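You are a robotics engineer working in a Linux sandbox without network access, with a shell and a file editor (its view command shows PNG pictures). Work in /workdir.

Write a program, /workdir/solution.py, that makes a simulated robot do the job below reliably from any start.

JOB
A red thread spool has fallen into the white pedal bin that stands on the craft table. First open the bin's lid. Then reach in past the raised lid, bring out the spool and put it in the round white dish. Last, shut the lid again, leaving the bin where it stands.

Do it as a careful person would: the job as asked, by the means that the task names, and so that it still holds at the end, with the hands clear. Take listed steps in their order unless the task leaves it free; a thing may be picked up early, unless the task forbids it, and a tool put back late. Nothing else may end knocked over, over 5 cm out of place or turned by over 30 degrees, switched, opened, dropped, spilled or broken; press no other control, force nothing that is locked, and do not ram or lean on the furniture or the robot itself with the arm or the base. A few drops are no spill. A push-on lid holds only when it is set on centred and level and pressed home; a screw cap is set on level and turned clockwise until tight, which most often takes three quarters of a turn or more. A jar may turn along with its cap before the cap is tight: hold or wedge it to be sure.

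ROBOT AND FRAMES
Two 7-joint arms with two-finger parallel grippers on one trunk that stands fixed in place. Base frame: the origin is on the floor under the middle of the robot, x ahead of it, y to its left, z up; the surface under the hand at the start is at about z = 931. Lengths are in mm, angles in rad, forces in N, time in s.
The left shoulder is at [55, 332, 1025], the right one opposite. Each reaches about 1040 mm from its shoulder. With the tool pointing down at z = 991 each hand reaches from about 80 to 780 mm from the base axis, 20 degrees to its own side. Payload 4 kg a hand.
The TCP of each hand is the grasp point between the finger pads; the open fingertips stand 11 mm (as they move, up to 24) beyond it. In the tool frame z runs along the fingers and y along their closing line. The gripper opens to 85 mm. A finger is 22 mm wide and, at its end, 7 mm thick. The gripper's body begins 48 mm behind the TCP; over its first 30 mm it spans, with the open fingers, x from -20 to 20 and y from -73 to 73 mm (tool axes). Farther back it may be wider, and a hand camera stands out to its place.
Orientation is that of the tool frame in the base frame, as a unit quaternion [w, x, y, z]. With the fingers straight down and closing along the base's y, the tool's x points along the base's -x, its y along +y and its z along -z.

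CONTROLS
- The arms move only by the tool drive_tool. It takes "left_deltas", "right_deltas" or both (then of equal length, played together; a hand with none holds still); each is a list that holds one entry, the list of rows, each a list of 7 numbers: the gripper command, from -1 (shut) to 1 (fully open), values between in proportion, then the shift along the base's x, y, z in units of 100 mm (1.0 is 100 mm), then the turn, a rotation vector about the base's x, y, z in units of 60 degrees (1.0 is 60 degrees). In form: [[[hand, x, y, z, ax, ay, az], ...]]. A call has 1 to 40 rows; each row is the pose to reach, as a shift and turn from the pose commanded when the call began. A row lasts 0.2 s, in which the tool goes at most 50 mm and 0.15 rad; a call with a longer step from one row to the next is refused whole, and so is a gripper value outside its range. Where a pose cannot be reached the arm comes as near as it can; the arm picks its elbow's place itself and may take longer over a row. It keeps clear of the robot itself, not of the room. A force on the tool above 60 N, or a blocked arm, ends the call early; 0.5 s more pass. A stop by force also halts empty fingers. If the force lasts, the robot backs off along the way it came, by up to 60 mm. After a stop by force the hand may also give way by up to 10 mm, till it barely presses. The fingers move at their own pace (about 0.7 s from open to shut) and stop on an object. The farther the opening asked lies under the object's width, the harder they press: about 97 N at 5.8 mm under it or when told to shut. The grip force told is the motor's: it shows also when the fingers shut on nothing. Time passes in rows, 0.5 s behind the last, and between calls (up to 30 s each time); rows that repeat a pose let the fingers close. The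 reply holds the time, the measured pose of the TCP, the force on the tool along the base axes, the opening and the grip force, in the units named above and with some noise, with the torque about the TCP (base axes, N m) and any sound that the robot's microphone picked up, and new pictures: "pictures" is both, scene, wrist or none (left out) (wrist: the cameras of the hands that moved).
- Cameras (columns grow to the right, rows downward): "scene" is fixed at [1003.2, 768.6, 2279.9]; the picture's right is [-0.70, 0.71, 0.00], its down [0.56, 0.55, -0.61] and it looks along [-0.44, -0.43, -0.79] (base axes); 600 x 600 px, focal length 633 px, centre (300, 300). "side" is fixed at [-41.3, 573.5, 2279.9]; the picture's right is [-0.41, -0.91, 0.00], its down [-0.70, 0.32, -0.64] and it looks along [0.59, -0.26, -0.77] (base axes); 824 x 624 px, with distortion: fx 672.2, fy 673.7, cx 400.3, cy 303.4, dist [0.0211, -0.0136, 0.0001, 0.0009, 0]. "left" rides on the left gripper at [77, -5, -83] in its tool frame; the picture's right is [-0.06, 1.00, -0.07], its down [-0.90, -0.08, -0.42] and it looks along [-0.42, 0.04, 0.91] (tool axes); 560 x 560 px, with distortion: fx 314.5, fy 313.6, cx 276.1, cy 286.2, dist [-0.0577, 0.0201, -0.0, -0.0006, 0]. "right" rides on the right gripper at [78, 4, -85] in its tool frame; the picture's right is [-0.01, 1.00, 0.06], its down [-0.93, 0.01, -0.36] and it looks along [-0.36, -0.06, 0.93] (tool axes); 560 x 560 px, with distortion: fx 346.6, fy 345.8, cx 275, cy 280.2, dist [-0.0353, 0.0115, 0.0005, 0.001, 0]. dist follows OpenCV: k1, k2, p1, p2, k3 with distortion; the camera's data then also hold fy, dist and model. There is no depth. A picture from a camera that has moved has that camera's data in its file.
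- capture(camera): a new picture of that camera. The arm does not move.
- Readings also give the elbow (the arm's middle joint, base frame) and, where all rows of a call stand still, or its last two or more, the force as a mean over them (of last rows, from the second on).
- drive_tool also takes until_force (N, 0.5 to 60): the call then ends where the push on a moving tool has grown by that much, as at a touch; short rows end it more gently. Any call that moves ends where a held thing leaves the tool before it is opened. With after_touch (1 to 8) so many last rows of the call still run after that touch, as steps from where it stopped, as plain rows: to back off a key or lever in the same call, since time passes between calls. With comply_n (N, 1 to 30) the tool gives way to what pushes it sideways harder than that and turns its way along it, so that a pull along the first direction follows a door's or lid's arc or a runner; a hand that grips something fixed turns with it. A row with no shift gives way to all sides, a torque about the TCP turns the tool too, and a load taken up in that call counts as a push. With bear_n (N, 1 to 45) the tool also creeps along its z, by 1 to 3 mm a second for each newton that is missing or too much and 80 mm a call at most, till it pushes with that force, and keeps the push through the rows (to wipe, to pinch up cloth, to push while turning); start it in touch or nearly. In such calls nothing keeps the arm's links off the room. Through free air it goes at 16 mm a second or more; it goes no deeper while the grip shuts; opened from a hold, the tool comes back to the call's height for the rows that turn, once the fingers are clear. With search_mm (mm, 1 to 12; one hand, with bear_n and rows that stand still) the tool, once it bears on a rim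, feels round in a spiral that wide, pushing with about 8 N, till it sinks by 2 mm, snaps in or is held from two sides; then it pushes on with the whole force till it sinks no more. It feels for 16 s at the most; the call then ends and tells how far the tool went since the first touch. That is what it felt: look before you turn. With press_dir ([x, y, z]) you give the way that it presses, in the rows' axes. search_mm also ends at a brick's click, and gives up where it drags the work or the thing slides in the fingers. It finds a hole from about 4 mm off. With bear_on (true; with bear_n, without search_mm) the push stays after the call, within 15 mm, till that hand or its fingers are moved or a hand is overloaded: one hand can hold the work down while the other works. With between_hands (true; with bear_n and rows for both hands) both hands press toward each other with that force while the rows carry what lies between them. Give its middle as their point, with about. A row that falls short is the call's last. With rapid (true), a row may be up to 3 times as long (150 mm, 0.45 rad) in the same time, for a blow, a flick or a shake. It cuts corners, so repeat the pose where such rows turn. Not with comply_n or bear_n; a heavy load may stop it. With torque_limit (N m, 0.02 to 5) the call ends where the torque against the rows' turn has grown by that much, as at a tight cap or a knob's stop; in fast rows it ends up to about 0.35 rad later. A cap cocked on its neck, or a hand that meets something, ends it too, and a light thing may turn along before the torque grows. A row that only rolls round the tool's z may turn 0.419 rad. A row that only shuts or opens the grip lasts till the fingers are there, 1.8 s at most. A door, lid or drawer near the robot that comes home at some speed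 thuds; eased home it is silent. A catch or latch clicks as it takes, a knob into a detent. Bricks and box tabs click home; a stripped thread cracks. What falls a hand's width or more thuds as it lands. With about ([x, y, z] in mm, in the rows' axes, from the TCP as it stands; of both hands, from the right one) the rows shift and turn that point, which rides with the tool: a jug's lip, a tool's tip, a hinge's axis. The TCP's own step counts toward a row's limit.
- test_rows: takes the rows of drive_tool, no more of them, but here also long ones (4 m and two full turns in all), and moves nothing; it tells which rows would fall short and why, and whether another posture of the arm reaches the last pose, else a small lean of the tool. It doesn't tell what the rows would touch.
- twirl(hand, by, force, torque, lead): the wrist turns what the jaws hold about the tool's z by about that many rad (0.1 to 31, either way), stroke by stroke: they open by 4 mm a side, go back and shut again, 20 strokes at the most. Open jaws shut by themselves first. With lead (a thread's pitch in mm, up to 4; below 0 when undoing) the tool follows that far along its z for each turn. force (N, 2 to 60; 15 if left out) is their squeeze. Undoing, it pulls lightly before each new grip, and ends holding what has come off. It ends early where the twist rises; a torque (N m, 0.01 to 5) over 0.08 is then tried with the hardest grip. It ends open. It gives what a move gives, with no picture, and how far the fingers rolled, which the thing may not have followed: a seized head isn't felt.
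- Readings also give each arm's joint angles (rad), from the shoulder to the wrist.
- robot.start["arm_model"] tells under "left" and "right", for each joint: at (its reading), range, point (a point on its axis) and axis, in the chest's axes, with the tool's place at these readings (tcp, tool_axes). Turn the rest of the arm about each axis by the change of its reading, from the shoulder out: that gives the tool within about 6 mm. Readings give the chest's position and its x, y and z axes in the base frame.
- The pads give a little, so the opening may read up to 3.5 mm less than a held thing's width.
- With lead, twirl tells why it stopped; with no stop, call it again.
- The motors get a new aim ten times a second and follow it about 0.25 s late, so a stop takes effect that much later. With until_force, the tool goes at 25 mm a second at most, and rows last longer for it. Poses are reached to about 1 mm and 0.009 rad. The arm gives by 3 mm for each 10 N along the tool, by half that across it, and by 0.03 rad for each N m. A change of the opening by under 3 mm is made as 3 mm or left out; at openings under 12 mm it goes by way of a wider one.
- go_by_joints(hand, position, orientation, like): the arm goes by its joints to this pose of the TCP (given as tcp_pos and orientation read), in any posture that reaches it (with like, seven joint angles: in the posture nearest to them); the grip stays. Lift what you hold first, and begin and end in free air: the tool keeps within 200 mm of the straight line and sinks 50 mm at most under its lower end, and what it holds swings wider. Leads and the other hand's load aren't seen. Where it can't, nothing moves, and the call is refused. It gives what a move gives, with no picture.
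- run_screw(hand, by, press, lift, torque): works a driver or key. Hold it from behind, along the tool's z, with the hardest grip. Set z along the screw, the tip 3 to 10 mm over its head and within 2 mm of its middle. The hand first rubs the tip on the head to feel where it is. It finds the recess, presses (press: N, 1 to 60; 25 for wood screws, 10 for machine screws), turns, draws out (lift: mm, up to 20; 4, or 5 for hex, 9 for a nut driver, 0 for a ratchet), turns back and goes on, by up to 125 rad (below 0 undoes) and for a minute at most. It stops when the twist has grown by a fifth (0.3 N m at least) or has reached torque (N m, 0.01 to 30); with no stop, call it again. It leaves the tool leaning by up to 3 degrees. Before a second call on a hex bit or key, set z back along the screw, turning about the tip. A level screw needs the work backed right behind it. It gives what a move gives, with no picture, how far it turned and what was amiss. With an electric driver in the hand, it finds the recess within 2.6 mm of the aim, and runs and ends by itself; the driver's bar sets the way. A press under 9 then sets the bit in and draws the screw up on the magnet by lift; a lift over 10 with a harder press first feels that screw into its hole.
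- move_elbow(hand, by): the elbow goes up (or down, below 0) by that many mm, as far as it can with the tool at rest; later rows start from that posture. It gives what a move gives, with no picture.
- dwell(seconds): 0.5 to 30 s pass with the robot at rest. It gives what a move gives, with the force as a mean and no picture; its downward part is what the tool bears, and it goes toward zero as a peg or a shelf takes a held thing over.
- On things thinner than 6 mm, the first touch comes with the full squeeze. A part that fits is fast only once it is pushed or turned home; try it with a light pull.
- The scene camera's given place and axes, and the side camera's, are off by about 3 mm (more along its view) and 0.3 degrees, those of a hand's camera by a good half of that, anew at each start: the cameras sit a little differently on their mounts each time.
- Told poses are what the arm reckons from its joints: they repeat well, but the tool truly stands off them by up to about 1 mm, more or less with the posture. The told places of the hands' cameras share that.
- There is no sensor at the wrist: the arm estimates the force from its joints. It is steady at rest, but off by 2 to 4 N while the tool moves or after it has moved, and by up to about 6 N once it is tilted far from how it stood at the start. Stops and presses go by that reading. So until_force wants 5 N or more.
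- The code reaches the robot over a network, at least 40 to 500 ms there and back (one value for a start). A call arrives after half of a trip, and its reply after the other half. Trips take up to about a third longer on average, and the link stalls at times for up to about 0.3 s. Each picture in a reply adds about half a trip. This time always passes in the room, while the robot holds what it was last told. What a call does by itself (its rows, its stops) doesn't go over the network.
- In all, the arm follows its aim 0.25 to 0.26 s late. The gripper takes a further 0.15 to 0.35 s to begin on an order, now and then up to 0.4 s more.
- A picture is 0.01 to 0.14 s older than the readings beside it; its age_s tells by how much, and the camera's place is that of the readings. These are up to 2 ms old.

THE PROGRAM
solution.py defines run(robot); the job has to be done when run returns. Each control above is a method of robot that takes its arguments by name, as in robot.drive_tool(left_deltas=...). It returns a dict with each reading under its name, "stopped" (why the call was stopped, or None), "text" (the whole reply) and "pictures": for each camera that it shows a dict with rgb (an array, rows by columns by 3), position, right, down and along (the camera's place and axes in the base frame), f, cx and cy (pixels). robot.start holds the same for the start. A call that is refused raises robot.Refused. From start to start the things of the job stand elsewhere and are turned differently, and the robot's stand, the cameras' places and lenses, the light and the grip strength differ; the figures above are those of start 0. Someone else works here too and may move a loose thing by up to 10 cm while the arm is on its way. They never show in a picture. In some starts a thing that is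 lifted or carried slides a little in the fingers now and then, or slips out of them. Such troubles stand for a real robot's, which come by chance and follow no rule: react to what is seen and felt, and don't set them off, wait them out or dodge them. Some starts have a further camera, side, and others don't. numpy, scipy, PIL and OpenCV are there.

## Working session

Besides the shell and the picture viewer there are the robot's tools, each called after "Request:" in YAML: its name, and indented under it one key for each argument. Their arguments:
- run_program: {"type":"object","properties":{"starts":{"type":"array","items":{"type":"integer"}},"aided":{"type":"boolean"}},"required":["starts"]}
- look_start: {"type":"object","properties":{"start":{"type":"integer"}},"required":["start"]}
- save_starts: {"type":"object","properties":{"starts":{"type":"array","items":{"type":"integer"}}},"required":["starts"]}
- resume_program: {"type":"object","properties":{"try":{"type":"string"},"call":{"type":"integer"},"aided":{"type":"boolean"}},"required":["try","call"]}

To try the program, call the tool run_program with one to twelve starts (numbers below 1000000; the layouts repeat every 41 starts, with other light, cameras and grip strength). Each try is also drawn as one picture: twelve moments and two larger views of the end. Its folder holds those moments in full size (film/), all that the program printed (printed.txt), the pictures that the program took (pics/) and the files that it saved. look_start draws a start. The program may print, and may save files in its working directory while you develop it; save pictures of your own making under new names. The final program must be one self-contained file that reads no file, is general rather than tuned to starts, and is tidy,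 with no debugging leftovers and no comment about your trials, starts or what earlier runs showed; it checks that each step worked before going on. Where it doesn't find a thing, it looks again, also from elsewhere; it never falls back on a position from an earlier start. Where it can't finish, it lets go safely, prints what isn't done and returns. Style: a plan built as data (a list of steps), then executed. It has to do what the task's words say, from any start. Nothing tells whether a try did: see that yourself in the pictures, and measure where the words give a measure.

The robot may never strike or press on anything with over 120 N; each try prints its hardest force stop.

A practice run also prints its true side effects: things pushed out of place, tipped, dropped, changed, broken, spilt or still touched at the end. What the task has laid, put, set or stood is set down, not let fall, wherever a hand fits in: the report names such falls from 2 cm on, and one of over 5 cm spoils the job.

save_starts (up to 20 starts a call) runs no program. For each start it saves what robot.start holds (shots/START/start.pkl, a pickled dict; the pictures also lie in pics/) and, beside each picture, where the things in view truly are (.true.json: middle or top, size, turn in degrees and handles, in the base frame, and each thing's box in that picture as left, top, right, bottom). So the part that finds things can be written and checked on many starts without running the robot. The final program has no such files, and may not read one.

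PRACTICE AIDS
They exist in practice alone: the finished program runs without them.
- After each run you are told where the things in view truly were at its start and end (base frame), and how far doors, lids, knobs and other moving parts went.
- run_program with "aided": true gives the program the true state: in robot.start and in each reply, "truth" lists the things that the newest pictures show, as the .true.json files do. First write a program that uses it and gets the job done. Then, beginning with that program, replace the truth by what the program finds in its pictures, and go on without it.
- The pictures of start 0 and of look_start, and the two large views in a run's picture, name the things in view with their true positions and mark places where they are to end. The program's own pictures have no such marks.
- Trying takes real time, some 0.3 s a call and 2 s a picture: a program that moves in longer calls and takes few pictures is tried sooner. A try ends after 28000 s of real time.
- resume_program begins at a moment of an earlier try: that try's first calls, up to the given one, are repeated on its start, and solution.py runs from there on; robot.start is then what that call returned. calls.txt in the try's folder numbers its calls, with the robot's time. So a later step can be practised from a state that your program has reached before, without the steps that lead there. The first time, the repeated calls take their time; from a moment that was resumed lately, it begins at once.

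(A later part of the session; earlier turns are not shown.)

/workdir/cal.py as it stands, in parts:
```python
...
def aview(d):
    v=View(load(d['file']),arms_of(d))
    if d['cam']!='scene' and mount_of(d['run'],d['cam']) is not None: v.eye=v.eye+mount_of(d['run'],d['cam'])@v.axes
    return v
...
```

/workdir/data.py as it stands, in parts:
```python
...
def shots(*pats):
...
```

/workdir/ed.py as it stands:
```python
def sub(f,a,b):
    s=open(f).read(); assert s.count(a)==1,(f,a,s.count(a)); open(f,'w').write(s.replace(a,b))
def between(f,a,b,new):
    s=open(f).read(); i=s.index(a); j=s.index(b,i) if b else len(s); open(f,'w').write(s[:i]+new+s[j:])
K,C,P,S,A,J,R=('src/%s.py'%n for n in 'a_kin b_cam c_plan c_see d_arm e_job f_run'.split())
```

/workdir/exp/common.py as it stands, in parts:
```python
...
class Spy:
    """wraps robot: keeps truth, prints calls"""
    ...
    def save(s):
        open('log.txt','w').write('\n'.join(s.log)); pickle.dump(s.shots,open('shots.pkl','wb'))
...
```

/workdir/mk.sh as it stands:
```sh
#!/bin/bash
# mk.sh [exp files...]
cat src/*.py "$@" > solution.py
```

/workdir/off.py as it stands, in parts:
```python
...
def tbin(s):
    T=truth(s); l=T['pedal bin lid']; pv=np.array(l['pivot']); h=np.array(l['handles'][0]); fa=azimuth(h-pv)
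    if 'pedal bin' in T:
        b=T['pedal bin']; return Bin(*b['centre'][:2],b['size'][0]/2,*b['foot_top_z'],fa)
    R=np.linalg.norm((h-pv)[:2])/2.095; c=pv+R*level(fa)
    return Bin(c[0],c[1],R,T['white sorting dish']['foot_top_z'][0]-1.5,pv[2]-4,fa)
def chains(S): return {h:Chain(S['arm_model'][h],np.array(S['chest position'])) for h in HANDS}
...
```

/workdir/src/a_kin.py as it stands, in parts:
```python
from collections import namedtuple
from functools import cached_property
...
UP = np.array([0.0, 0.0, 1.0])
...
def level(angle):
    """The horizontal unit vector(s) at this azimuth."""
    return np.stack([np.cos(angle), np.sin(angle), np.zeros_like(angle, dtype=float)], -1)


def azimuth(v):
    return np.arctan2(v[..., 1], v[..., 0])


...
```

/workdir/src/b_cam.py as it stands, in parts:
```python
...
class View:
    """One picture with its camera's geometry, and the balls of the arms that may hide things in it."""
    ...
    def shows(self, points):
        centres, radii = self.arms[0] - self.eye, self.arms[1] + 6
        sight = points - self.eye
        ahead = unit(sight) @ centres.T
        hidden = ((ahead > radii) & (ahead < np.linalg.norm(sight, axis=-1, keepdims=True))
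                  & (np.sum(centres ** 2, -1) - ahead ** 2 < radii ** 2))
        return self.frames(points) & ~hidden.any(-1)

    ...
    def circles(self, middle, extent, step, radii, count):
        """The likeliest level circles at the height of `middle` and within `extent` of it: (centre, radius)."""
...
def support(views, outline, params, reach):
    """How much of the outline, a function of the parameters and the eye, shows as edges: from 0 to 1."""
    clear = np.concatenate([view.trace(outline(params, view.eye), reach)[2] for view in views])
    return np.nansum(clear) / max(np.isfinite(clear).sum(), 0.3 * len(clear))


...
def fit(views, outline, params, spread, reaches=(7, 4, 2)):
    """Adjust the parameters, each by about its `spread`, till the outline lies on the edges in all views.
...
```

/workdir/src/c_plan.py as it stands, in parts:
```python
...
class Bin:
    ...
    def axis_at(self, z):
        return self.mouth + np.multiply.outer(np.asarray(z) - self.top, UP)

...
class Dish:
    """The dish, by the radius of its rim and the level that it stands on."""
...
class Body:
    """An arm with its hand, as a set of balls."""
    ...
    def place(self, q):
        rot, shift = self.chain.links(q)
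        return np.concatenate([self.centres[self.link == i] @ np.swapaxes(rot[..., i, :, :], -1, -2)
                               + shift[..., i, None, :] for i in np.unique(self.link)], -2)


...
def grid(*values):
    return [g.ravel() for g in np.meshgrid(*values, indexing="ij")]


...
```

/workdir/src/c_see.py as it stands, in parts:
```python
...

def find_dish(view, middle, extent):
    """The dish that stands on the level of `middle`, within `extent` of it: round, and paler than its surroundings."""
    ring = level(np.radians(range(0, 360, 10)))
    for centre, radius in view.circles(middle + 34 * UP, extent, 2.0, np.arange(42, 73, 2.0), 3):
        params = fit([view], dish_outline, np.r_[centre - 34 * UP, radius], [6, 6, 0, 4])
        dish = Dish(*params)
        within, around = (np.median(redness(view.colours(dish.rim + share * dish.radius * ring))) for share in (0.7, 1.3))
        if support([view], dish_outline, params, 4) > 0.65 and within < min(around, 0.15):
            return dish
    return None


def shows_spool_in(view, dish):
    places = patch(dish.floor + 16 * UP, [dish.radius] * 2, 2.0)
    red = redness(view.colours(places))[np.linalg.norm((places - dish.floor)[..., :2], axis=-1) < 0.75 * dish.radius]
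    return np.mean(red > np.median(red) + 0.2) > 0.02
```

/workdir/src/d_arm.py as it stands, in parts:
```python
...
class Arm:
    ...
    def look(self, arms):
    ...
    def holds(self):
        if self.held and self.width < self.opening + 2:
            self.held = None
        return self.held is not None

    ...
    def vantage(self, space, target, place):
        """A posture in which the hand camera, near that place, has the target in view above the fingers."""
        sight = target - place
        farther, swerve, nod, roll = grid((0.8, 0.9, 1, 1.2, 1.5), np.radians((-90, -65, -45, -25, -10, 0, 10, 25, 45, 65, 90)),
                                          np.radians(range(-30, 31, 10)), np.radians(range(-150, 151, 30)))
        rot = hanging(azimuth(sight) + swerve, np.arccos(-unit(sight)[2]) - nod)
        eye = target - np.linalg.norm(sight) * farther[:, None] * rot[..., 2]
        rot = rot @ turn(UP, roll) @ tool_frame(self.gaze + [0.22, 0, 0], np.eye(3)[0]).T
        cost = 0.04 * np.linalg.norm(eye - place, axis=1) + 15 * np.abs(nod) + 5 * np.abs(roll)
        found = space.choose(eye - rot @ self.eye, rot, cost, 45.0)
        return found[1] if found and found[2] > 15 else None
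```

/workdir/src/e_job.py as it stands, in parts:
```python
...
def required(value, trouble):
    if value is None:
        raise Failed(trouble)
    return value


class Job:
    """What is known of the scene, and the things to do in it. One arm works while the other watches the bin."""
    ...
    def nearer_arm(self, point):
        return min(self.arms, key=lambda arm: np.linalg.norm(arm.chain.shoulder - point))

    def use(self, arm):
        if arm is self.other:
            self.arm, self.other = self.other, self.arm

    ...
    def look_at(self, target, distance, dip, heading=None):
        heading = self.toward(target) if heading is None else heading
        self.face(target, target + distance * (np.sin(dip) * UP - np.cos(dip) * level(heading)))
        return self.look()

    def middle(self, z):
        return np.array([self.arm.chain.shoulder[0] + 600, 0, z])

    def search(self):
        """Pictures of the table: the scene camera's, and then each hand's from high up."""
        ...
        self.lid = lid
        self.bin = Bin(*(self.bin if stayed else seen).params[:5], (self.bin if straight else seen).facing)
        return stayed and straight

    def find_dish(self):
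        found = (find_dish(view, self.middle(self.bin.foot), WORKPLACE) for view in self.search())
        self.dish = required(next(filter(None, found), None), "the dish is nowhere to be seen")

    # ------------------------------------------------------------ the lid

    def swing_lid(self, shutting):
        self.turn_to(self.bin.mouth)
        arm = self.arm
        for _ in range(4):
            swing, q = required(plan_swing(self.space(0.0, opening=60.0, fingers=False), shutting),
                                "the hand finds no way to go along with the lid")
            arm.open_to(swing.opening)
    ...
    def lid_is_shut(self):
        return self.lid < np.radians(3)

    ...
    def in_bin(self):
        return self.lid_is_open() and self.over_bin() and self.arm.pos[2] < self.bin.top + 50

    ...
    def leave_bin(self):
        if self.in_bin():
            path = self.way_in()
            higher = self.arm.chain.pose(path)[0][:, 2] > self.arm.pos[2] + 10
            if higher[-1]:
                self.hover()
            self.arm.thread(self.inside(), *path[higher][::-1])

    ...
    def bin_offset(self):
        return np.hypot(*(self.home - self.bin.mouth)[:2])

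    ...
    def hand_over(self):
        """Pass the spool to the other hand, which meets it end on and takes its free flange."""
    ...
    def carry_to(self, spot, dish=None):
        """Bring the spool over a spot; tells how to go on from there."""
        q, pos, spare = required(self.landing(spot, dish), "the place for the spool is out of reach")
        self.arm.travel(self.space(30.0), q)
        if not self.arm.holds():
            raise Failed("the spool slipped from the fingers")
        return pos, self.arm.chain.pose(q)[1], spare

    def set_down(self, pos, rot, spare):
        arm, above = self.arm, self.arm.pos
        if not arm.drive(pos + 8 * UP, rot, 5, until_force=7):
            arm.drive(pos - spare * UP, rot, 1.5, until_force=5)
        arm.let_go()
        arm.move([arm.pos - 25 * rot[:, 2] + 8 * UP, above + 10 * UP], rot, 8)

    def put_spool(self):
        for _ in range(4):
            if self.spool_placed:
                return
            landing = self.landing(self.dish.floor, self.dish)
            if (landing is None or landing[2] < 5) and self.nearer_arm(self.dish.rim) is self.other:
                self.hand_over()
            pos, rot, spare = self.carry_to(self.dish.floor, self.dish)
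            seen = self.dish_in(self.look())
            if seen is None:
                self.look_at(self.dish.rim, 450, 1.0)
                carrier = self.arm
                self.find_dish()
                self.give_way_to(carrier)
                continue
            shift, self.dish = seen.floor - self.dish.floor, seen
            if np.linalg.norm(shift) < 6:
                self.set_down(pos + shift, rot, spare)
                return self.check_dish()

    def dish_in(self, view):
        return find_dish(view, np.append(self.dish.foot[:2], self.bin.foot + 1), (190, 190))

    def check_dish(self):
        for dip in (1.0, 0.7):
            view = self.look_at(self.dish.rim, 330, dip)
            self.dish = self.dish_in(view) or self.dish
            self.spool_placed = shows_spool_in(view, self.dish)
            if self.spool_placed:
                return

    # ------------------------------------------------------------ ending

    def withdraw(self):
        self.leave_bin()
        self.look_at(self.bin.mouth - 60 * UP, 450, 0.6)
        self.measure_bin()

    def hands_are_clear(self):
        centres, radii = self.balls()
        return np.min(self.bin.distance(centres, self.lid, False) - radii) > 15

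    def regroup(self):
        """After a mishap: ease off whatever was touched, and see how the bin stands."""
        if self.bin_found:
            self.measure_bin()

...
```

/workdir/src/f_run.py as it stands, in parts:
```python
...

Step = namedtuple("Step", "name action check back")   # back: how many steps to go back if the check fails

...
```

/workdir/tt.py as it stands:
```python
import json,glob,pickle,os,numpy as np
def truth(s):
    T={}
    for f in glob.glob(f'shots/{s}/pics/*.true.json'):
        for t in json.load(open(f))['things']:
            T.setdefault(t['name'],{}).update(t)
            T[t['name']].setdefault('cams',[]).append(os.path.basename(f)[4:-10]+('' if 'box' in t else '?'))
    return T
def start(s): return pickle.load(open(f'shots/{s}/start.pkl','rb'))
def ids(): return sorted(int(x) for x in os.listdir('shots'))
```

View /tmp/m.png

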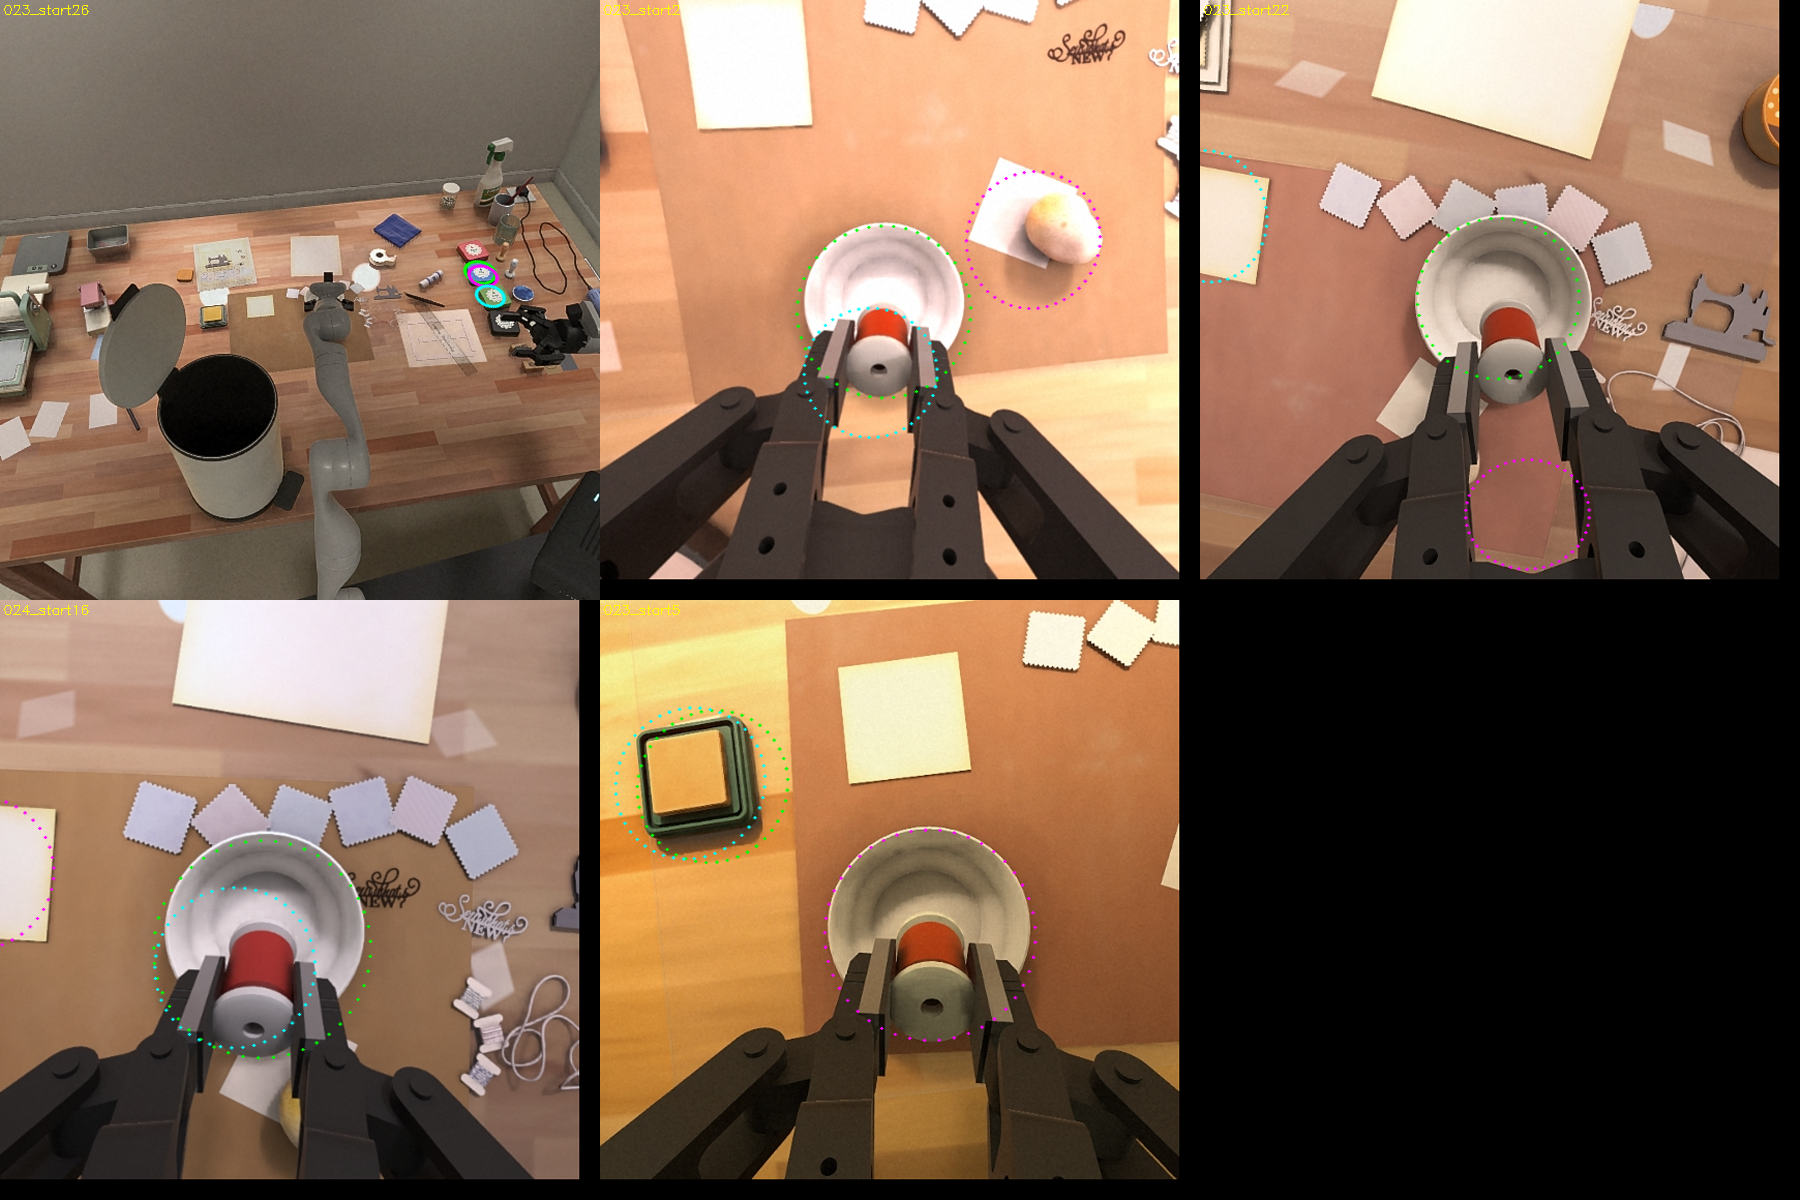

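```bash
cd /workdir && python - <<'E'
from ed import *
between(S,'def find_dish','def shows_spool_in','''def track_dish(view, guess):
    """The dish close to this guess, round and of one pale hue; or None."""
    params = fit([view], dish_outline, np.append(guess.foot, guess.radius), [6, 6, 0, 3], (12, 6, 3))
    dish = Dish(*params)
    around, out = grid(np.radians(range(0, 360, 10)), (0.4, 0.6, 0.8))
    places = dish.rim + dish.radius * out[:, None] * level(around)
    colours = view.colours(places)[view.shows(places)] + 5
    if len(colours) < 30 or support([view], dish_outline, params, 4) < 0.7:
        return None
    hues = colours / colours.sum(-1, keepdims=True)
    hue = np.median(hues, 0)
    DBG.append((round(np.ptp(hue),2),round(np.percentile(np.abs(hues - hue).sum(-1), 70),3)))
    return dish if np.ptp(hue) < 0.25 and np.percentile(np.abs(hues - hue).sum(-1), 70) < 0.06 else None


def find_dish(view, middle, extent):
    """The dish that stands on the level of `middle`, within `extent` of it; or None."""
    rims = view.circles(middle + 34 * UP, extent, 2.0, np.arange(42, 73, 2.0), 4)
    return next(filter(None, (track_dish(view, Dish(*centre - 34 * UP, radius)) for centre, radius in rims)), None)


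''')
between(J,'    def find_dish','    # ------------------------------------------------------------ the lid','''    def find_dish(self):
        for view in chain([self.first_view], self.search()):
            guess = find_dish(view, self.middle(self.bin.foot), WORKPLACE)
            self.dish = guess and self.dish_near(guess, self.look_at(guess.rim, 330, 1.0))
            if self.dish:
                return

    def dish_near(self, guess, view):
        return find_dish(view, np.append(guess.foot[:2], self.bin.foot + 1), (190, 190))

''')
between(J,'    def put_spool','    # ------------------------------------------------------------ ending','''    def put_spool(self):
        for _ in range(4):
            if self.spool_placed:
                return
            self.dish = Dish(*self.dish.foot[:2], self.bin.foot + 1, self.dish.radius)
            landing = self.landing(self.dish.floor, self.dish)
            if (landing is None or landing[2] < 5) and self.nearer_arm(self.dish.rim) is self.other:
                self.hand_over()
            pos, rot, spare = self.carry_to(self.dish.floor, self.dish)
            seen = track_dish(self.look(), self.dish)
            if seen:
                self.set_down(pos + seen.floor - self.dish.floor, rot, spare)
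                return self.check_dish()
            self.dish = required(self.dish_near(self.dish, self.look_at(self.dish.rim, 400, 1.0)), "the dish is gone")

    def check_dish(self):
        for dip in (1.0, 0.7):
            view = self.look_at(self.dish.rim, 330, dip)
            self.dish = self.dish_near(self.dish, view) or self.dish
            self.spool_placed = shows_spool_in(view, self.dish)
            if self.spool_placed:
                return

''')
sub(J,'chain([self.first_view]','itertools.chain([self.first_view]')
sub(K,'from collections','import itertools\nfrom collections')
E
cat > td.py <<'E'
from cal import *
import off
DBG=off.DBG=[]
D=shots('023*','024*')
for r in sorted({d['run'] for d in D}):
    b=[d for d in D if d['run']==r and d['tag'] in('dish','overdish')]; B=tbin(b[0]['s']%41); print(r[2:],end=' ')
    for i,d in enumerate(b[:4]):
        v=aview(d); t=d['T']['white sorting dish']; c=np.array(t['centre']); DBG.clear()
        f=find_dish(v,np.array([655,0,B.foot]),WORKPLACE) if d['cam']=='scene' else track_dish(v,f0) if i==2 else find_dish(v,np.r_[c[:2]+20,B.foot+1+4],(190,190))
        if i==0: f0=Dish(*f.foot-[0,0,4],f.radius)
        print('|',f and '%d %.2f'%(np.linalg.norm((f.foot-c)[:2]),support([v],dish_outline,np.r_[f.foot,f.radius],4)),*['%.2f/%.3f'%x for x in DBG],end=' ')
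    print()
for s in range(30):
    DBG.clear(); f=find_dish(View(start(s)['pictures']['scene']),np.array([655,0,tbin(s).foot]),WORKPLACE); print(s,f and int(np.linalg.norm((f.foot-truth(s)['white sorting dish']['centre'])[:2])),*['%.2f/%.3f'%x for x in DBG],end='; ')
E
python td.py
```

```text
3_start0 | 0 0.97 0.07/0.009 | 10 1.00 0.05/0.009 | 0 0.96 0.07/0.008 | 0 0.98 0.08/0.016 
3_start1 | 1 0.96 0.07/0.008 | 3 1.00 0.05/0.008 | 1 0.95 0.08/0.016 | 2 0.95 0.07/0.008 
3_start13 | 0 0.99 0.07/0.007 | 4 1.00 0.02/0.022 | 1 0.88 0.07/0.015 | 1 0.99 0.08/0.026 
3_start14 | 3 0.99 0.05/0.006 | 3 1.00 0.04/0.009 | 2 0.94 0.05/0.007 | 3 0.98 0.07/0.012 
3_start18 | 0 0.98 0.01/0.007 | 5 1.00 0.00/0.004 | 0 0.89 0.01/0.007 | 3 0.96 0.02/0.018 
3_start2 | 2 0.99 0.05/0.011 | 9 1.00 0.04/0.016 | 1 0.94 0.05/0.021 | 2 0.99 0.05/0.023 
3_start22 | 2 0.97 0.07/0.014 | 23 0.94 0.03/0.014 | 1 0.90 0.07/0.017 | 2 0.98 0.08/0.025 
3_start24 | 2 0.97 0.08/0.010 | 11 0.96 0.03/0.008 | 0 0.97 0.08/0.010 | 2 0.98 0.08/0.011 
3_start26 | 1 0.83 0.04/0.012 | None 0.18/0.138 0.19/0.166 0.13/0.107 | 0 0.95 0.05/0.020 | 2 0.97 0.05/0.012 
3_start3 | 2 0.99 0.06/0.009 | 6 0.99 0.07/0.005 | 1 0.89 0.05/0.008 | 3 0.97 0.06/0.016 
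3_start5 | 2 0.96 0.14/0.014 | 3 0.99 0.09/0.007 | 1 0.87 0.14/0.016 | 2 0.97 0.15/0.035 
3_start9 | 0 0.98 0.03/0.009 | 8 1.00 0.04/0.007 | 0 0.94 0.03/0.010 | 1 0.97 0.04/0.010 
4_start16 | 0 0.97 0.02/0.010 | 7 0.94 0.04/0.024 | 0 0.90 0.02/0.010 | 0 0.98 0.02/0.029 
4_start18 | 0 0.98 0.01/0.007 | 5 1.00 0.00/0.005 | 1 0.86 0.01/0.008 | 0 0.98 0.03/0.015 
4_start20 | 1 0.96 0.05/0.011 | 6 1.00 0.03/0.010 | 1 0.92 0.05/0.012 | 2 0.97 0.05/0.025 
4_start21 | 1 0.97 0.05/0.011 | 10 0.98 0.07/0.015 | 1 0.96 0.05/0.013 | 1 0.97 0.05/0.011 
4_start23 | 2 0.97 0.07/0.010 | 8 0.99 0.05/0.014 | 2 0.97 0.07/0.009 | 2 0.98 0.07/0.012 
4_start26 | 1 0.81 0.04/0.012 | None 0.18/0.140 0.19/0.204 0.19/0.164 0.13/0.110 | 1 0.92 0.05/0.020 | 1 0.97 0.05/0.011 
4_start54 | 0 0.98 0.02/0.011 | 1 0.99 0.07/0.019 | 0 0.86 0.02/0.012 | 1 0.97 0.03/0.034 
4_start63 | 3 0.98 0.03/0.006 | 11 0.95 0.04/0.011 | 2 0.87 0.03/0.006 | 2 0.98 0.04/0.014 
4_start65 | 5 0.98 0.09/0.011 | 10 0.98 0.07/0.010 | 2 0.98 0.10/0.014 | 5 0.99 0.09/0.012 
4_start8 | 5 0.97 0.04/0.012 | 3 0.98 0.01/0.013 | 2 0.92 0.04/0.011 | 4 0.97 0.05/0.029 
0 11 0.05/0.009; 1 4 0.05/0.009; 2 9 0.04/0.016; 3 6 0.07/0.006; 4 9 0.08/0.025; 5 3 0.09/0.007; 6 10 0.05/0.008; 7 5 0.06/0.011; 8 3 0.01/0.013; 9 8 0.04/0.006; 10 1 0.05/0.005; 11 6 0.07/0.011; 12 4 0.04/0.005; 13 4 0.02/0.021; 14 3 0.04/0.009; 15 9 0.06/0.005; 16 8 0.04/0.024; 17 11 0.06/0.010; 18 5 0.01/0.005; 19 13 0.02/0.014; 20 6 0.03/0.010; 21 10 0.07/0.014; 22 23 0.03/0.013; 23 8 0.05/0.013; 24 15 0.03/0.008; 25 15 0.09/0.008; 26 4 0.06/0.013; 27 6 0.06/0.011; 28 10 0.08/0.006; 29 1 0.03/0.009; 
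```

```bash
cd /workdir && sed -i '/DBG.append/d' src/c_see.py && python - <<'E'
from ed import *
sub(J,'After a mishap: ease off whatever was touched, and see how the bin stands.','After a mishap, see how the bin and its lid stand.')
E
cat > exp/spy.py <<'E'

_run=run
def run(robot):
    import sys,traceback
    spy=Spy(robot,False)
    type(spy).tag=property(lambda s:'/'.join(f.name for f in traceback.extract_stack() if f.name not in('g','<lambda>','look','overview','run','attempt','<module>','main'))[-70:])
    try: _run(spy)
    finally: spy.save()
E
./mk.sh exp/common.py exp/spy.py && python -m pyflakes solution.py 2>&1 | head
```

```text
python3.13: No module named pyflakes
```

Request:
run_program:
  starts: [0,19,21,3]
  aided: true

```text
start 0: the program ran to its end; ended at 252 s after 129 calls; force stops 0; side effects: none; picture: runs/026_start0/film.png
truly, at the start (base frame, mm): pedal bin lid middle [526.0, 542.0, 1329.0], turned to -0.0 degrees (shut 0.0, open 94.0); white sorting dish middle [932.0, 132.0, 950.0], turned -119.0 degrees; hello stamp middle [600.0, -401.0, 944.0], turned -96.0 degrees; brown powdered gift tag middle [613.0, -464.0, 931.0], turned -91.0 degrees; thanks stamp middle [664.0, -394.0, 944.0], turned -89.0 degrees; grey powdered gift tag middle [615.0, -518.0, 931.0], turned -95.0 degrees; pedal bin middle [527.0, 543.0, 1120.0], turned -31.0 degrees; pedal middle [440.0, 399.0, 973.0], turned to 0.0 degrees (shut 0.0, open 6.0); black ink pad lid middle [765.0, -386.0, 947.0], turned -104.0 degrees; black ink pad middle [765.0, -386.0, 940.0], turned -104.0 degrees
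truly, at the end (base frame, mm): pedal bin lid middle [612.0, 686.0, 1454.0], turned to 94.0 degrees (shut 0.0, open 94.0); thread spool middle [715.0, 342.0, 952.0], turned -116.0 degrees; white sorting dish middle [932.0, 132.0, 950.0], turned -119.0 degrees; pedal bin middle [527.0, 543.0, 1120.0], turned -31.0 degrees; pedal middle [440.0, 399.0, 972.0], turned to 0.3 degrees (shut 0.0, open 6.0)
truly, parts that move: pedal bin lid turns from 0 (shut) to 94 (open) degrees: -0 at the start, -0 to 94 on the way, 94 at the end; pedal turns from 0 (shut) to 6 (open) degrees: 0 at the start, 0 to 0.3 on the way, 0.3 at the end
Not done: put the spool in the dish; have the bin where it stood; shut the lid; take the hands away

start 19: the program ran to its end; ended at 285 s after 141 calls; force stops 0; side effects: none; picture: runs/026_start19/film.png
truly, at the start (base frame, mm): pedal bin lid middle [633.0, 281.0, 1313.0], turned to -0.0 degrees (shut 0.0, open 94.0); white sorting dish middle [1001.0, -109.0, 971.0], turned -15.0 degrees; pedal middle [528.0, 182.0, 989.0], turned to -0.0 degrees (shut 0.0, open 6.0); pedal bin middle [634.0, 282.0, 1122.0], turned -47.0 degrees; black fine-liner pen middle [768.0, 448.0, 955.0], turned -135.0 degrees
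truly, at the end (base frame, mm): 
truly, parts that move: pedal bin lid turns from 0 (shut) to 94 (open) degrees: -0 at the start, -0 to 91.8 on the way, 91.8 at the end; pedal turns from 0 (shut) to 6 (open) degrees: -0 at the start, -0 to -0 on the way, -0 at the end
Not done: put the spool in the dish; have the bin where it stood; shut the lid; take the hands away

start 21: the program ran to its end; ended at 288 s after 145 calls; force stops 0; side effects: bin was pushed out of place; picture: runs/026_start21/film.png
truly, at the start (base frame, mm): pedal bin lid middle [517.0, 510.0, 1378.0], turned to -0.0 degrees (shut 0.0, open 94.0); white sorting dish middle [902.0, 181.0, 990.0], turned 18.0 degrees; hello stamp middle [610.0, -385.0, 984.0], turned -94.0 degrees; brown powdered gift tag middle [624.0, -445.0, 971.0], turned -89.0 degrees; thanks stamp middle [672.0, -375.0, 984.0], turned -87.0 degrees; grey powdered gift tag middle [628.0, -497.0, 971.0], turned -93.0 degrees; pedal bin middle [517.0, 511.0, 1165.0], turned -14.0 degrees; black ink pad lid middle [770.0, -365.0, 989.0], turned -102.0 degrees; black ink pad middle [770.0, -365.0, 982.0], turned -102.0 degrees; pedal middle [481.0, 361.0, 1015.0], turned to -0.0 degrees (shut 0.0, open 6.0); watercolour card middle [763.0, -473.0, 972.0], turned -91.0 degrees; clear piercing ruler middle [763.0, -175.0, 976.0], turned -165.0 degrees
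truly, at the end (base frame, mm): pedal bin lid middle [422.0, 615.0, 1490.0], turned to 94.0 degrees (shut 0.0, open 94.0); thread spool middle [623.0, 344.0, 992.0], turned -74.0 degrees; white sorting dish middle [902.0, 181.0, 990.0], turned 18.0 degrees; pedal bin middle [391.0, 465.0, 1165.0], turned -12.0 degrees; pedal middle [360.0, 314.0, 1015.0], turned to -0.0 degrees (shut 0.0, open 6.0); egg-shaped blending sponge middle [831.0, 142.0, 993.0]; brown craft sheet middle [877.0, 250.0, 973.0], turned 89.0 degrees; small square card middle [847.0, 160.0, 973.0], turned -116.0 degrees; clear table mat middle [946.0, 231.0, 972.0], turned -91.0 degrees; large square card middle [969.0, 352.0, 973.0], turned -93.0 degrees; blue thread bobbin middle [844.0, 37.0, 974.0], turned -129.0 degrees; yellow ink pad middle [950.0, 499.0, 983.0], turned -90.0 degrees; fine-liner cap middle [713.0, 699.0, 977.0], turned -111.0 degrees; black fine-liner pen middle [659.0, 720.0, 977.0], turned -111.0 degrees; pink thread bobbin middle [870.0, 31.0, 975.0], turned -76.0 degrees; grey thread bobbin middle [892.0, 43.0, 974.0], turned -123.0 degrees
truly, parts that move: pedal bin lid turns from 0 (shut) to 94 (open) degrees: -0 at the start, -0 to 94 on the way, 94 at the end; pedal turns from 0 (shut) to 6 (open) degrees: -0 at the start, -0 to -0 on the way, -0 at the end
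let go: the hand finds no place to look from
Not done: put the spool in the dish; have the bin where it stood; shut the lid; take the hands away

start 3: the program ran to its end; ended at 214 s after 78 calls; force stops 0; side effects: none; picture: runs/026_start3/film.png
truly, at the start (base frame, mm): pedal bin lid middle [654.0, -133.0, 1155.0], turned to -0.0 degrees (shut 0.0, open 94.0); white sorting dish middle [746.0, -447.0, 814.0], turned 8.0 degrees; pedal middle [531.0, -218.0, 835.0], turned to 0.0 degrees (shut 0.0, open 6.0); pedal bin middle [654.0, -133.0, 967.0], turned -56.0 degrees
truly, at the end (base frame, mm): pedal bin lid middle [654.0, -133.0, 1155.0], turned to -0.0 degrees (shut 0.0, open 94.0); thread spool middle [745.0, -447.0, 821.0], turned -144.0 degrees; white sorting dish middle [746.0, -447.0, 814.0], turned 8.0 degrees; pedal middle [531.0, -218.0, 835.0], turned to 0.0 degrees (shut 0.0, open 6.0)
truly, parts that move: pedal bin lid turns from 0 (shut) to 94 (open) degrees: -0 at the start, -0 to 94 on the way, -0 at the end; pedal turns from 0 (shut) to 6 (open) degrees: 0 at the start, 0 to 0.9 on the way, 0 at the end
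The spool is in the dish and the lid is shut.
```

```bash
cd /workdir && grep -n -m1 -B30 -A10 'put_spool' runs/026_start19/log.txt | cut -c1-170; cat > t1.py <<'E'
from cal import *
for r in ('026_start0','026_start19','026_start21','026_start3'):
    d=[d for d in shots(r) if d['tag'].endswith('put_spool')][0]; v=aview(d); t=d['T']['white sorting dish']; S=start(d['s']); h=d['cam']
    dish=Dish(*t['centre'][:2],t['foot_top_z'][0],t['size'][0]/2)
    b=Body(chains(S)[h],np.array([83,0,-97.]),d['rd'][h+'_width'],True,(np.array([0,0,35.]),27)); v.arms=(b.place(np.array(d['rd'][h+'_joint angles'])),b.radii)
    around, out = grid(np.radians(range(0, 360, 10)), (0.4, 0.6, 0.8)); places = dish.rim + dish.radius * out[:, None] * level(around)
    print(r,v.shows(places).sum(),support([v],dish_outline,np.r_[dish.foot,dish.radius],6))
E
python t1.py
```

```text
26-26 capture right _run_module_as_main/_run_code/open_lid/swing_lid/measure_bin
27-27 capture left _run_module_as_main/_run_code/open_lid/swing_lid/measure_bin
28-28 drive l 1 t 79.2 [ 663.  399. 1581.] F [-0.8, 2.3, 2.7] w 48.3 q [-0.27  0.2   0.05  0.64 -0.46  1.02 -2.66]  
29-29 go_by l  t 82.9 [ 636.  350. 1553.] F [-1.0, 1.8, 0.9] w 48.3 q [-0.21  0.2  -0.02  0.54 -0.32  1.24 -1.99]  
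30-30 go_by l  t 89.7 [ 554.  289. 1387.] F [0.7, 1.2, -0.2] w 48.3 q [ 0.08  0.32 -0.01  0.42  0.    1.89 -0.  ]  
31-31 drive l 19 t 99.5 [ 624.  283. 1176.] F [-1.1, -1.8, 0.5] w 48.3 q [ 0.08  0.64 -0.01  0.54 -0.    1.88  0.  ]  
32-32 capture left _run_module_as_main/_run_code/fetch_spool/fetch_from_bin/look_inside
33-33 drive l 1 t 101.8 [ 624.  283. 1176.] F [-1.0, -1.8, 0.4] w 51.3 q [ 0.08  0.64 -0.01  0.54 -0.    1.88  0.  ]  
34-34 drive l 10 t 107.4 [ 632.  282. 1062.] F [-0.9, -0.6, -0.2] w 51.3 q [ 0.07  0.6  -0.02  0.97  0.    1.5  -0.  ]  
35-35 capture left _run_module_as_main/_run_code/fetch_spool/fetch_from_bin/grasp
36-36 drive l 2 t 109.2 [ 632.  282. 1052.] F [-0.7, -0.8, -0.2] w 51.3 q [ 0.07  0.6  -0.02  1.    0.    1.46 -0.  ]  
37-37 drive l 9 t 111.8 [ 632.  281. 1018.] F [-1.3, 0.0, -0.9] w 51.3 q [ 0.07  0.61 -0.02  1.1   0.    1.36 -0.  ]  
38-38 drive l 1 t 113.5 [ 632.  281. 1018.] F [-1.4, 0.0, -0.6] w 30.5 q [ 0.07  0.61 -0.02  1.1   0.    1.36  0.  ]  
39-39 drive l 8 t 115.9 [ 632.  281. 1062.] F [-0.5, -0.7, 0.1] w 30.5 q [ 0.07  0.6  -0.02  0.98  0.    1.49  0.  ]  
40-40 drive l 10 t 122.1 [ 624.  282. 1172.] F [-1.7, -0.5, 1.0] w 30.5 q [ 0.08  0.64 -0.01  0.56 -0.    1.87  0.01]  
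41-41 drive l 19 t 132.2 [ 554.  288. 1387.] F [-0.8, 0.4, 1.7] w 30.5 q [ 0.08  0.34 -0.01  0.38  0.    1.92  0.  ]  
42-42 drive r 1 t 133.9 [ 434. -193. 1356.] F [-0.6, 0.5, 3.7] w 51.3 q [-0.58  0.06 -0.07  1.82 -1.52  1.78  1.89]  
43-43 go_by l  t 136.3 [ 516.  158. 1368.] F [-0.5, 0.3, -0.5] w 30.0 q [ 0.06  0.26 -0.04  0.64 -0.44  1.8   0.44]  
44-44 go_by l  t 141.2 [ 450.    0. 1399.] F [-2.6, 1.5, -1.2] w 30.0 q [ 0.03  0.19 -0.03  1.5  -1.57  1.52  1.7 ]  
45-45 go_by r  t 143.0 [ 451. -111. 1393.] F [-1.3, 0.4, 4.0] w 51.3 q [-0.26  0.23 -0.04  1.55 -1.59  1.8   1.77]  
46-46 drive r 15 t 146.8 [ 450.  -52. 1396.] F [-0.3, 0.7, 5.4] w 51.3 q [-0.16  0.21 -0.09  1.57 -1.61  1.65  1.77]  
47-47 drive r 1 t 148.3 [ 450.  -52. 1396.] F [-0.6, 0.6, 5.4] w 30.5 q [-0.16  0.21 -0.09  1.57 -1.61  1.65  1.77]  
48-48 drive l 1 t 149.7 [ 450.    0. 1399.] F [-3.1, 1.5, -0.6] w 44.0 q [ 0.03  0.19 -0.03  1.5  -1.57  1.52  1.7 ]  
49-49 drive l 8 t 152.2 [ 450.   61. 1399.] F [-4.4, 0.4, 0.5] w 44.0 q [-0.08  0.19  0.03  1.5  -1.56  1.68  1.7 ]  
50-50 go_by l  t 156.0 [ 409.  389. 1371.] F [-1.8, 0.5, 2.1] w 44.0 q [-1.15 -0.21  0.    1.7  -1.28  1.7   1.51]  
51-go_by_joints REFUSED it found no way there; nothing moved [ 0.23  1.03  0.    0.54 -0.    0.63  0.  ]
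52-51 go_by r  t 158.8 [ 575.  -48. 1256.] F [-1.2, 1.6, 1.1] w 30.5 q [-0.07  0.42 -0.08  1.31 -1.21  1.39  1.33]  
53-52 go_by r  t 161.2 [ 708.  -80. 1134.] F [-1.6, 0.2, 2.8] w 30.5 q [ 0.02  0.62 -0.07  1.06 -0.8   1.13  0.89]  
54-53 go_by r  t 163.6 [ 844. -118. 1067.] F [-2.8, -0.4, 1.9] w 30.5 q [ 0.14  0.82 -0.    0.8  -0.42  0.89  0.46]  
55-54 go_by r  t 165.9 [ 960. -119. 1062.] F [-1.0, 0.4, 1.5] w 30.5 q [ 0.24  1.03  0.04  0.54 -0.04  0.63  0.02]  
56:55 capture right _run_module_as_main/_run_code/put_spool
57-56 go_by r  t 168.8 [ 804. -143. 1216.] F [-0.9, -1.9, -0.2] w 30.5 q [ 0.21  0.55 -0.    0.91 -0.12  0.83  0.1 ]  
58-57 capture right _run_module_as_main/_run_code/put_spool/look_at
59-58 go_by r  t 171.7 [ 959. -118. 1062.] F [-1.3, 0.0, -0.3] w 30.5 q [ 0.23  1.02  0.    0.55 -0.02  0.63  0.01]  
60-59 capture right _run_module_as_main/_run_code/put_spool
61-60 go_by r  t 174.5 [ 802. -143. 1218.] F [0.1, -1.1, 0.9] w 30.5 q [ 0.2   0.55 -0.01  0.91 -0.12  0.83  0.1 ]  
62-61 capture right _run_module_as_main/_run_code/put_spool/look_at
63-62 go_by r  t 177.4 [ 959. -118. 1061.] F [-0.8, -0.5, 1.8] w 30.5 q [ 0.23  1.02  0.    0.56 -0.01  0.62  0.01]  
64-63 capture right _run_module_as_main/_run_code/put_spool
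65-64 go_by r  t 180.3 [ 802. -143. 1217.] F [-1.8, -0.3, 3.0] w 30.5 q [ 0.2   0.55 -0.01  0.92 -0.11  0.82  0.1 ]  
66-65 capture right _run_module_as_main/_run_code/put_spool/look_at
026_start0 9 0.9770115069409341
026_start19 9 0.966188264984285
026_start21 14 0.9519040441904127
026_start3 33 0.9832138966517651
```

```bash
cd /workdir && python - <<'E'
from ed import *
sub(S,'(0.4, 0.6, 0.8))','(0.4, 0.65, 0.9))')
sub(S,'len(colours) < 30','len(colours) < 5')
sub(A,'''grid((0.8, 0.9, 1, 1.2, 1.5), np.radians((-90, -65, -45, -25, -10, 0, 10, 25, 45, 65, 90)),
                                          np.radians(range(-30, 31, 10)), np.radians(range(-150, 151, 30)))''','''grid((0.7, 0.85, 1, 1.2, 1.5), np.radians((-90, -65, -45, -25, -10, 0, 10, 25, 45, 65, 90)),
                                          np.radians((-30, -20, -10, 0, 10, 20, 30, 45)), np.radians(range(-150, 151, 30)))''')
between(J,'    def regroup',None,'''    def lay_spool_aside(self):
        """Set the spool down beside the bin if it is held."""
        self.leave_bin()
        for arm in self.arms:
            if arm.holds():
                self.use(arm)
                aside = 2 * self.bin.radius * level(azimuth(self.dish.rim - self.bin.mouth))
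                self.set_down(*self.carry_to(self.bin.axis_at(self.bin.foot) + aside))
''')
sub(J,'''        return np.hypot(*(self.home - self.bin.mouth)[:2])''','''        return 0.0 if self.home is None else np.hypot(*(self.home - self.bin.mouth)[:2])

    def bin_is_home(self):
        return self.bin_offset() < 20 and not self.in_bin()''')
between(R,'Step = namedtuple',None,'''# `back`: how many steps to go back when the check fails. `vital`: whether the later steps depend on this one.
Step = namedtuple("Step", "name action check back vital", defaults=(0, True))

PLAN = [
    Step("find the bin", Job.find_bin, lambda job: job.bin_found),
    Step("find the dish", Job.find_dish, lambda job: job.dish is not None),
    Step("open the lid", Job.open_lid, Job.lid_is_open),
    Step("bring out the spool", Job.fetch_spool, Job.spool_is_out, back=1),
    Step("put the spool in the dish", Job.put_spool, lambda job: job.spool_placed, back=2),
    Step("have the bin where it stood", Job.restore_bin, Job.bin_is_home, back=3, vital=False),
    Step("shut the lid", Job.shut_lid, Job.lid_is_shut),
    Step("take the hands away", Job.withdraw, lambda job: job.hands_are_clear() and job.lid_is_shut(), back=1),
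]
GIVING_UP = [("lay the spool aside", Job.lay_spool_aside), ("put the bin back", Job.restore_bin),
             ("take the hands away", Job.withdraw)]
TRIES = 4


def attempt(job, name, action):
    try:
        action(job)
    except (Failed, job.robot.Refused) as trouble:
        print(f"{name}: {trouble}")


def run(robot):
    job, at, failures, undone = Job(robot), 0, [0] * len(PLAN), []
    while at < len(PLAN):
        step = PLAN[at]
        attempt(job, step.name, step.action)
        if step.check(job):
            at += 1
            continue
        failures[at] += 1
        if job.bin_found:
            attempt(job, "look at the bin again", Job.measure_bin)
        if failures[at] < TRIES:
            at -= step.back
        elif step.vital:
            undone += PLAN[at:]
            for name, action in GIVING_UP if job.bin_found else []:
                attempt(job, name, action)
            break
        else:
            undone.append(step)
            at += 1
    print("Not done: " + "; ".join(step.name for step in undone) if undone else "The job is done.")
''')
E
sed -i "s/'<module>','main'/'<module>','main','_run_module_as_main','_run_code'/" exp/spy.py
./mk.sh exp/common.py exp/spy.py
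```

```text
(no output)
```

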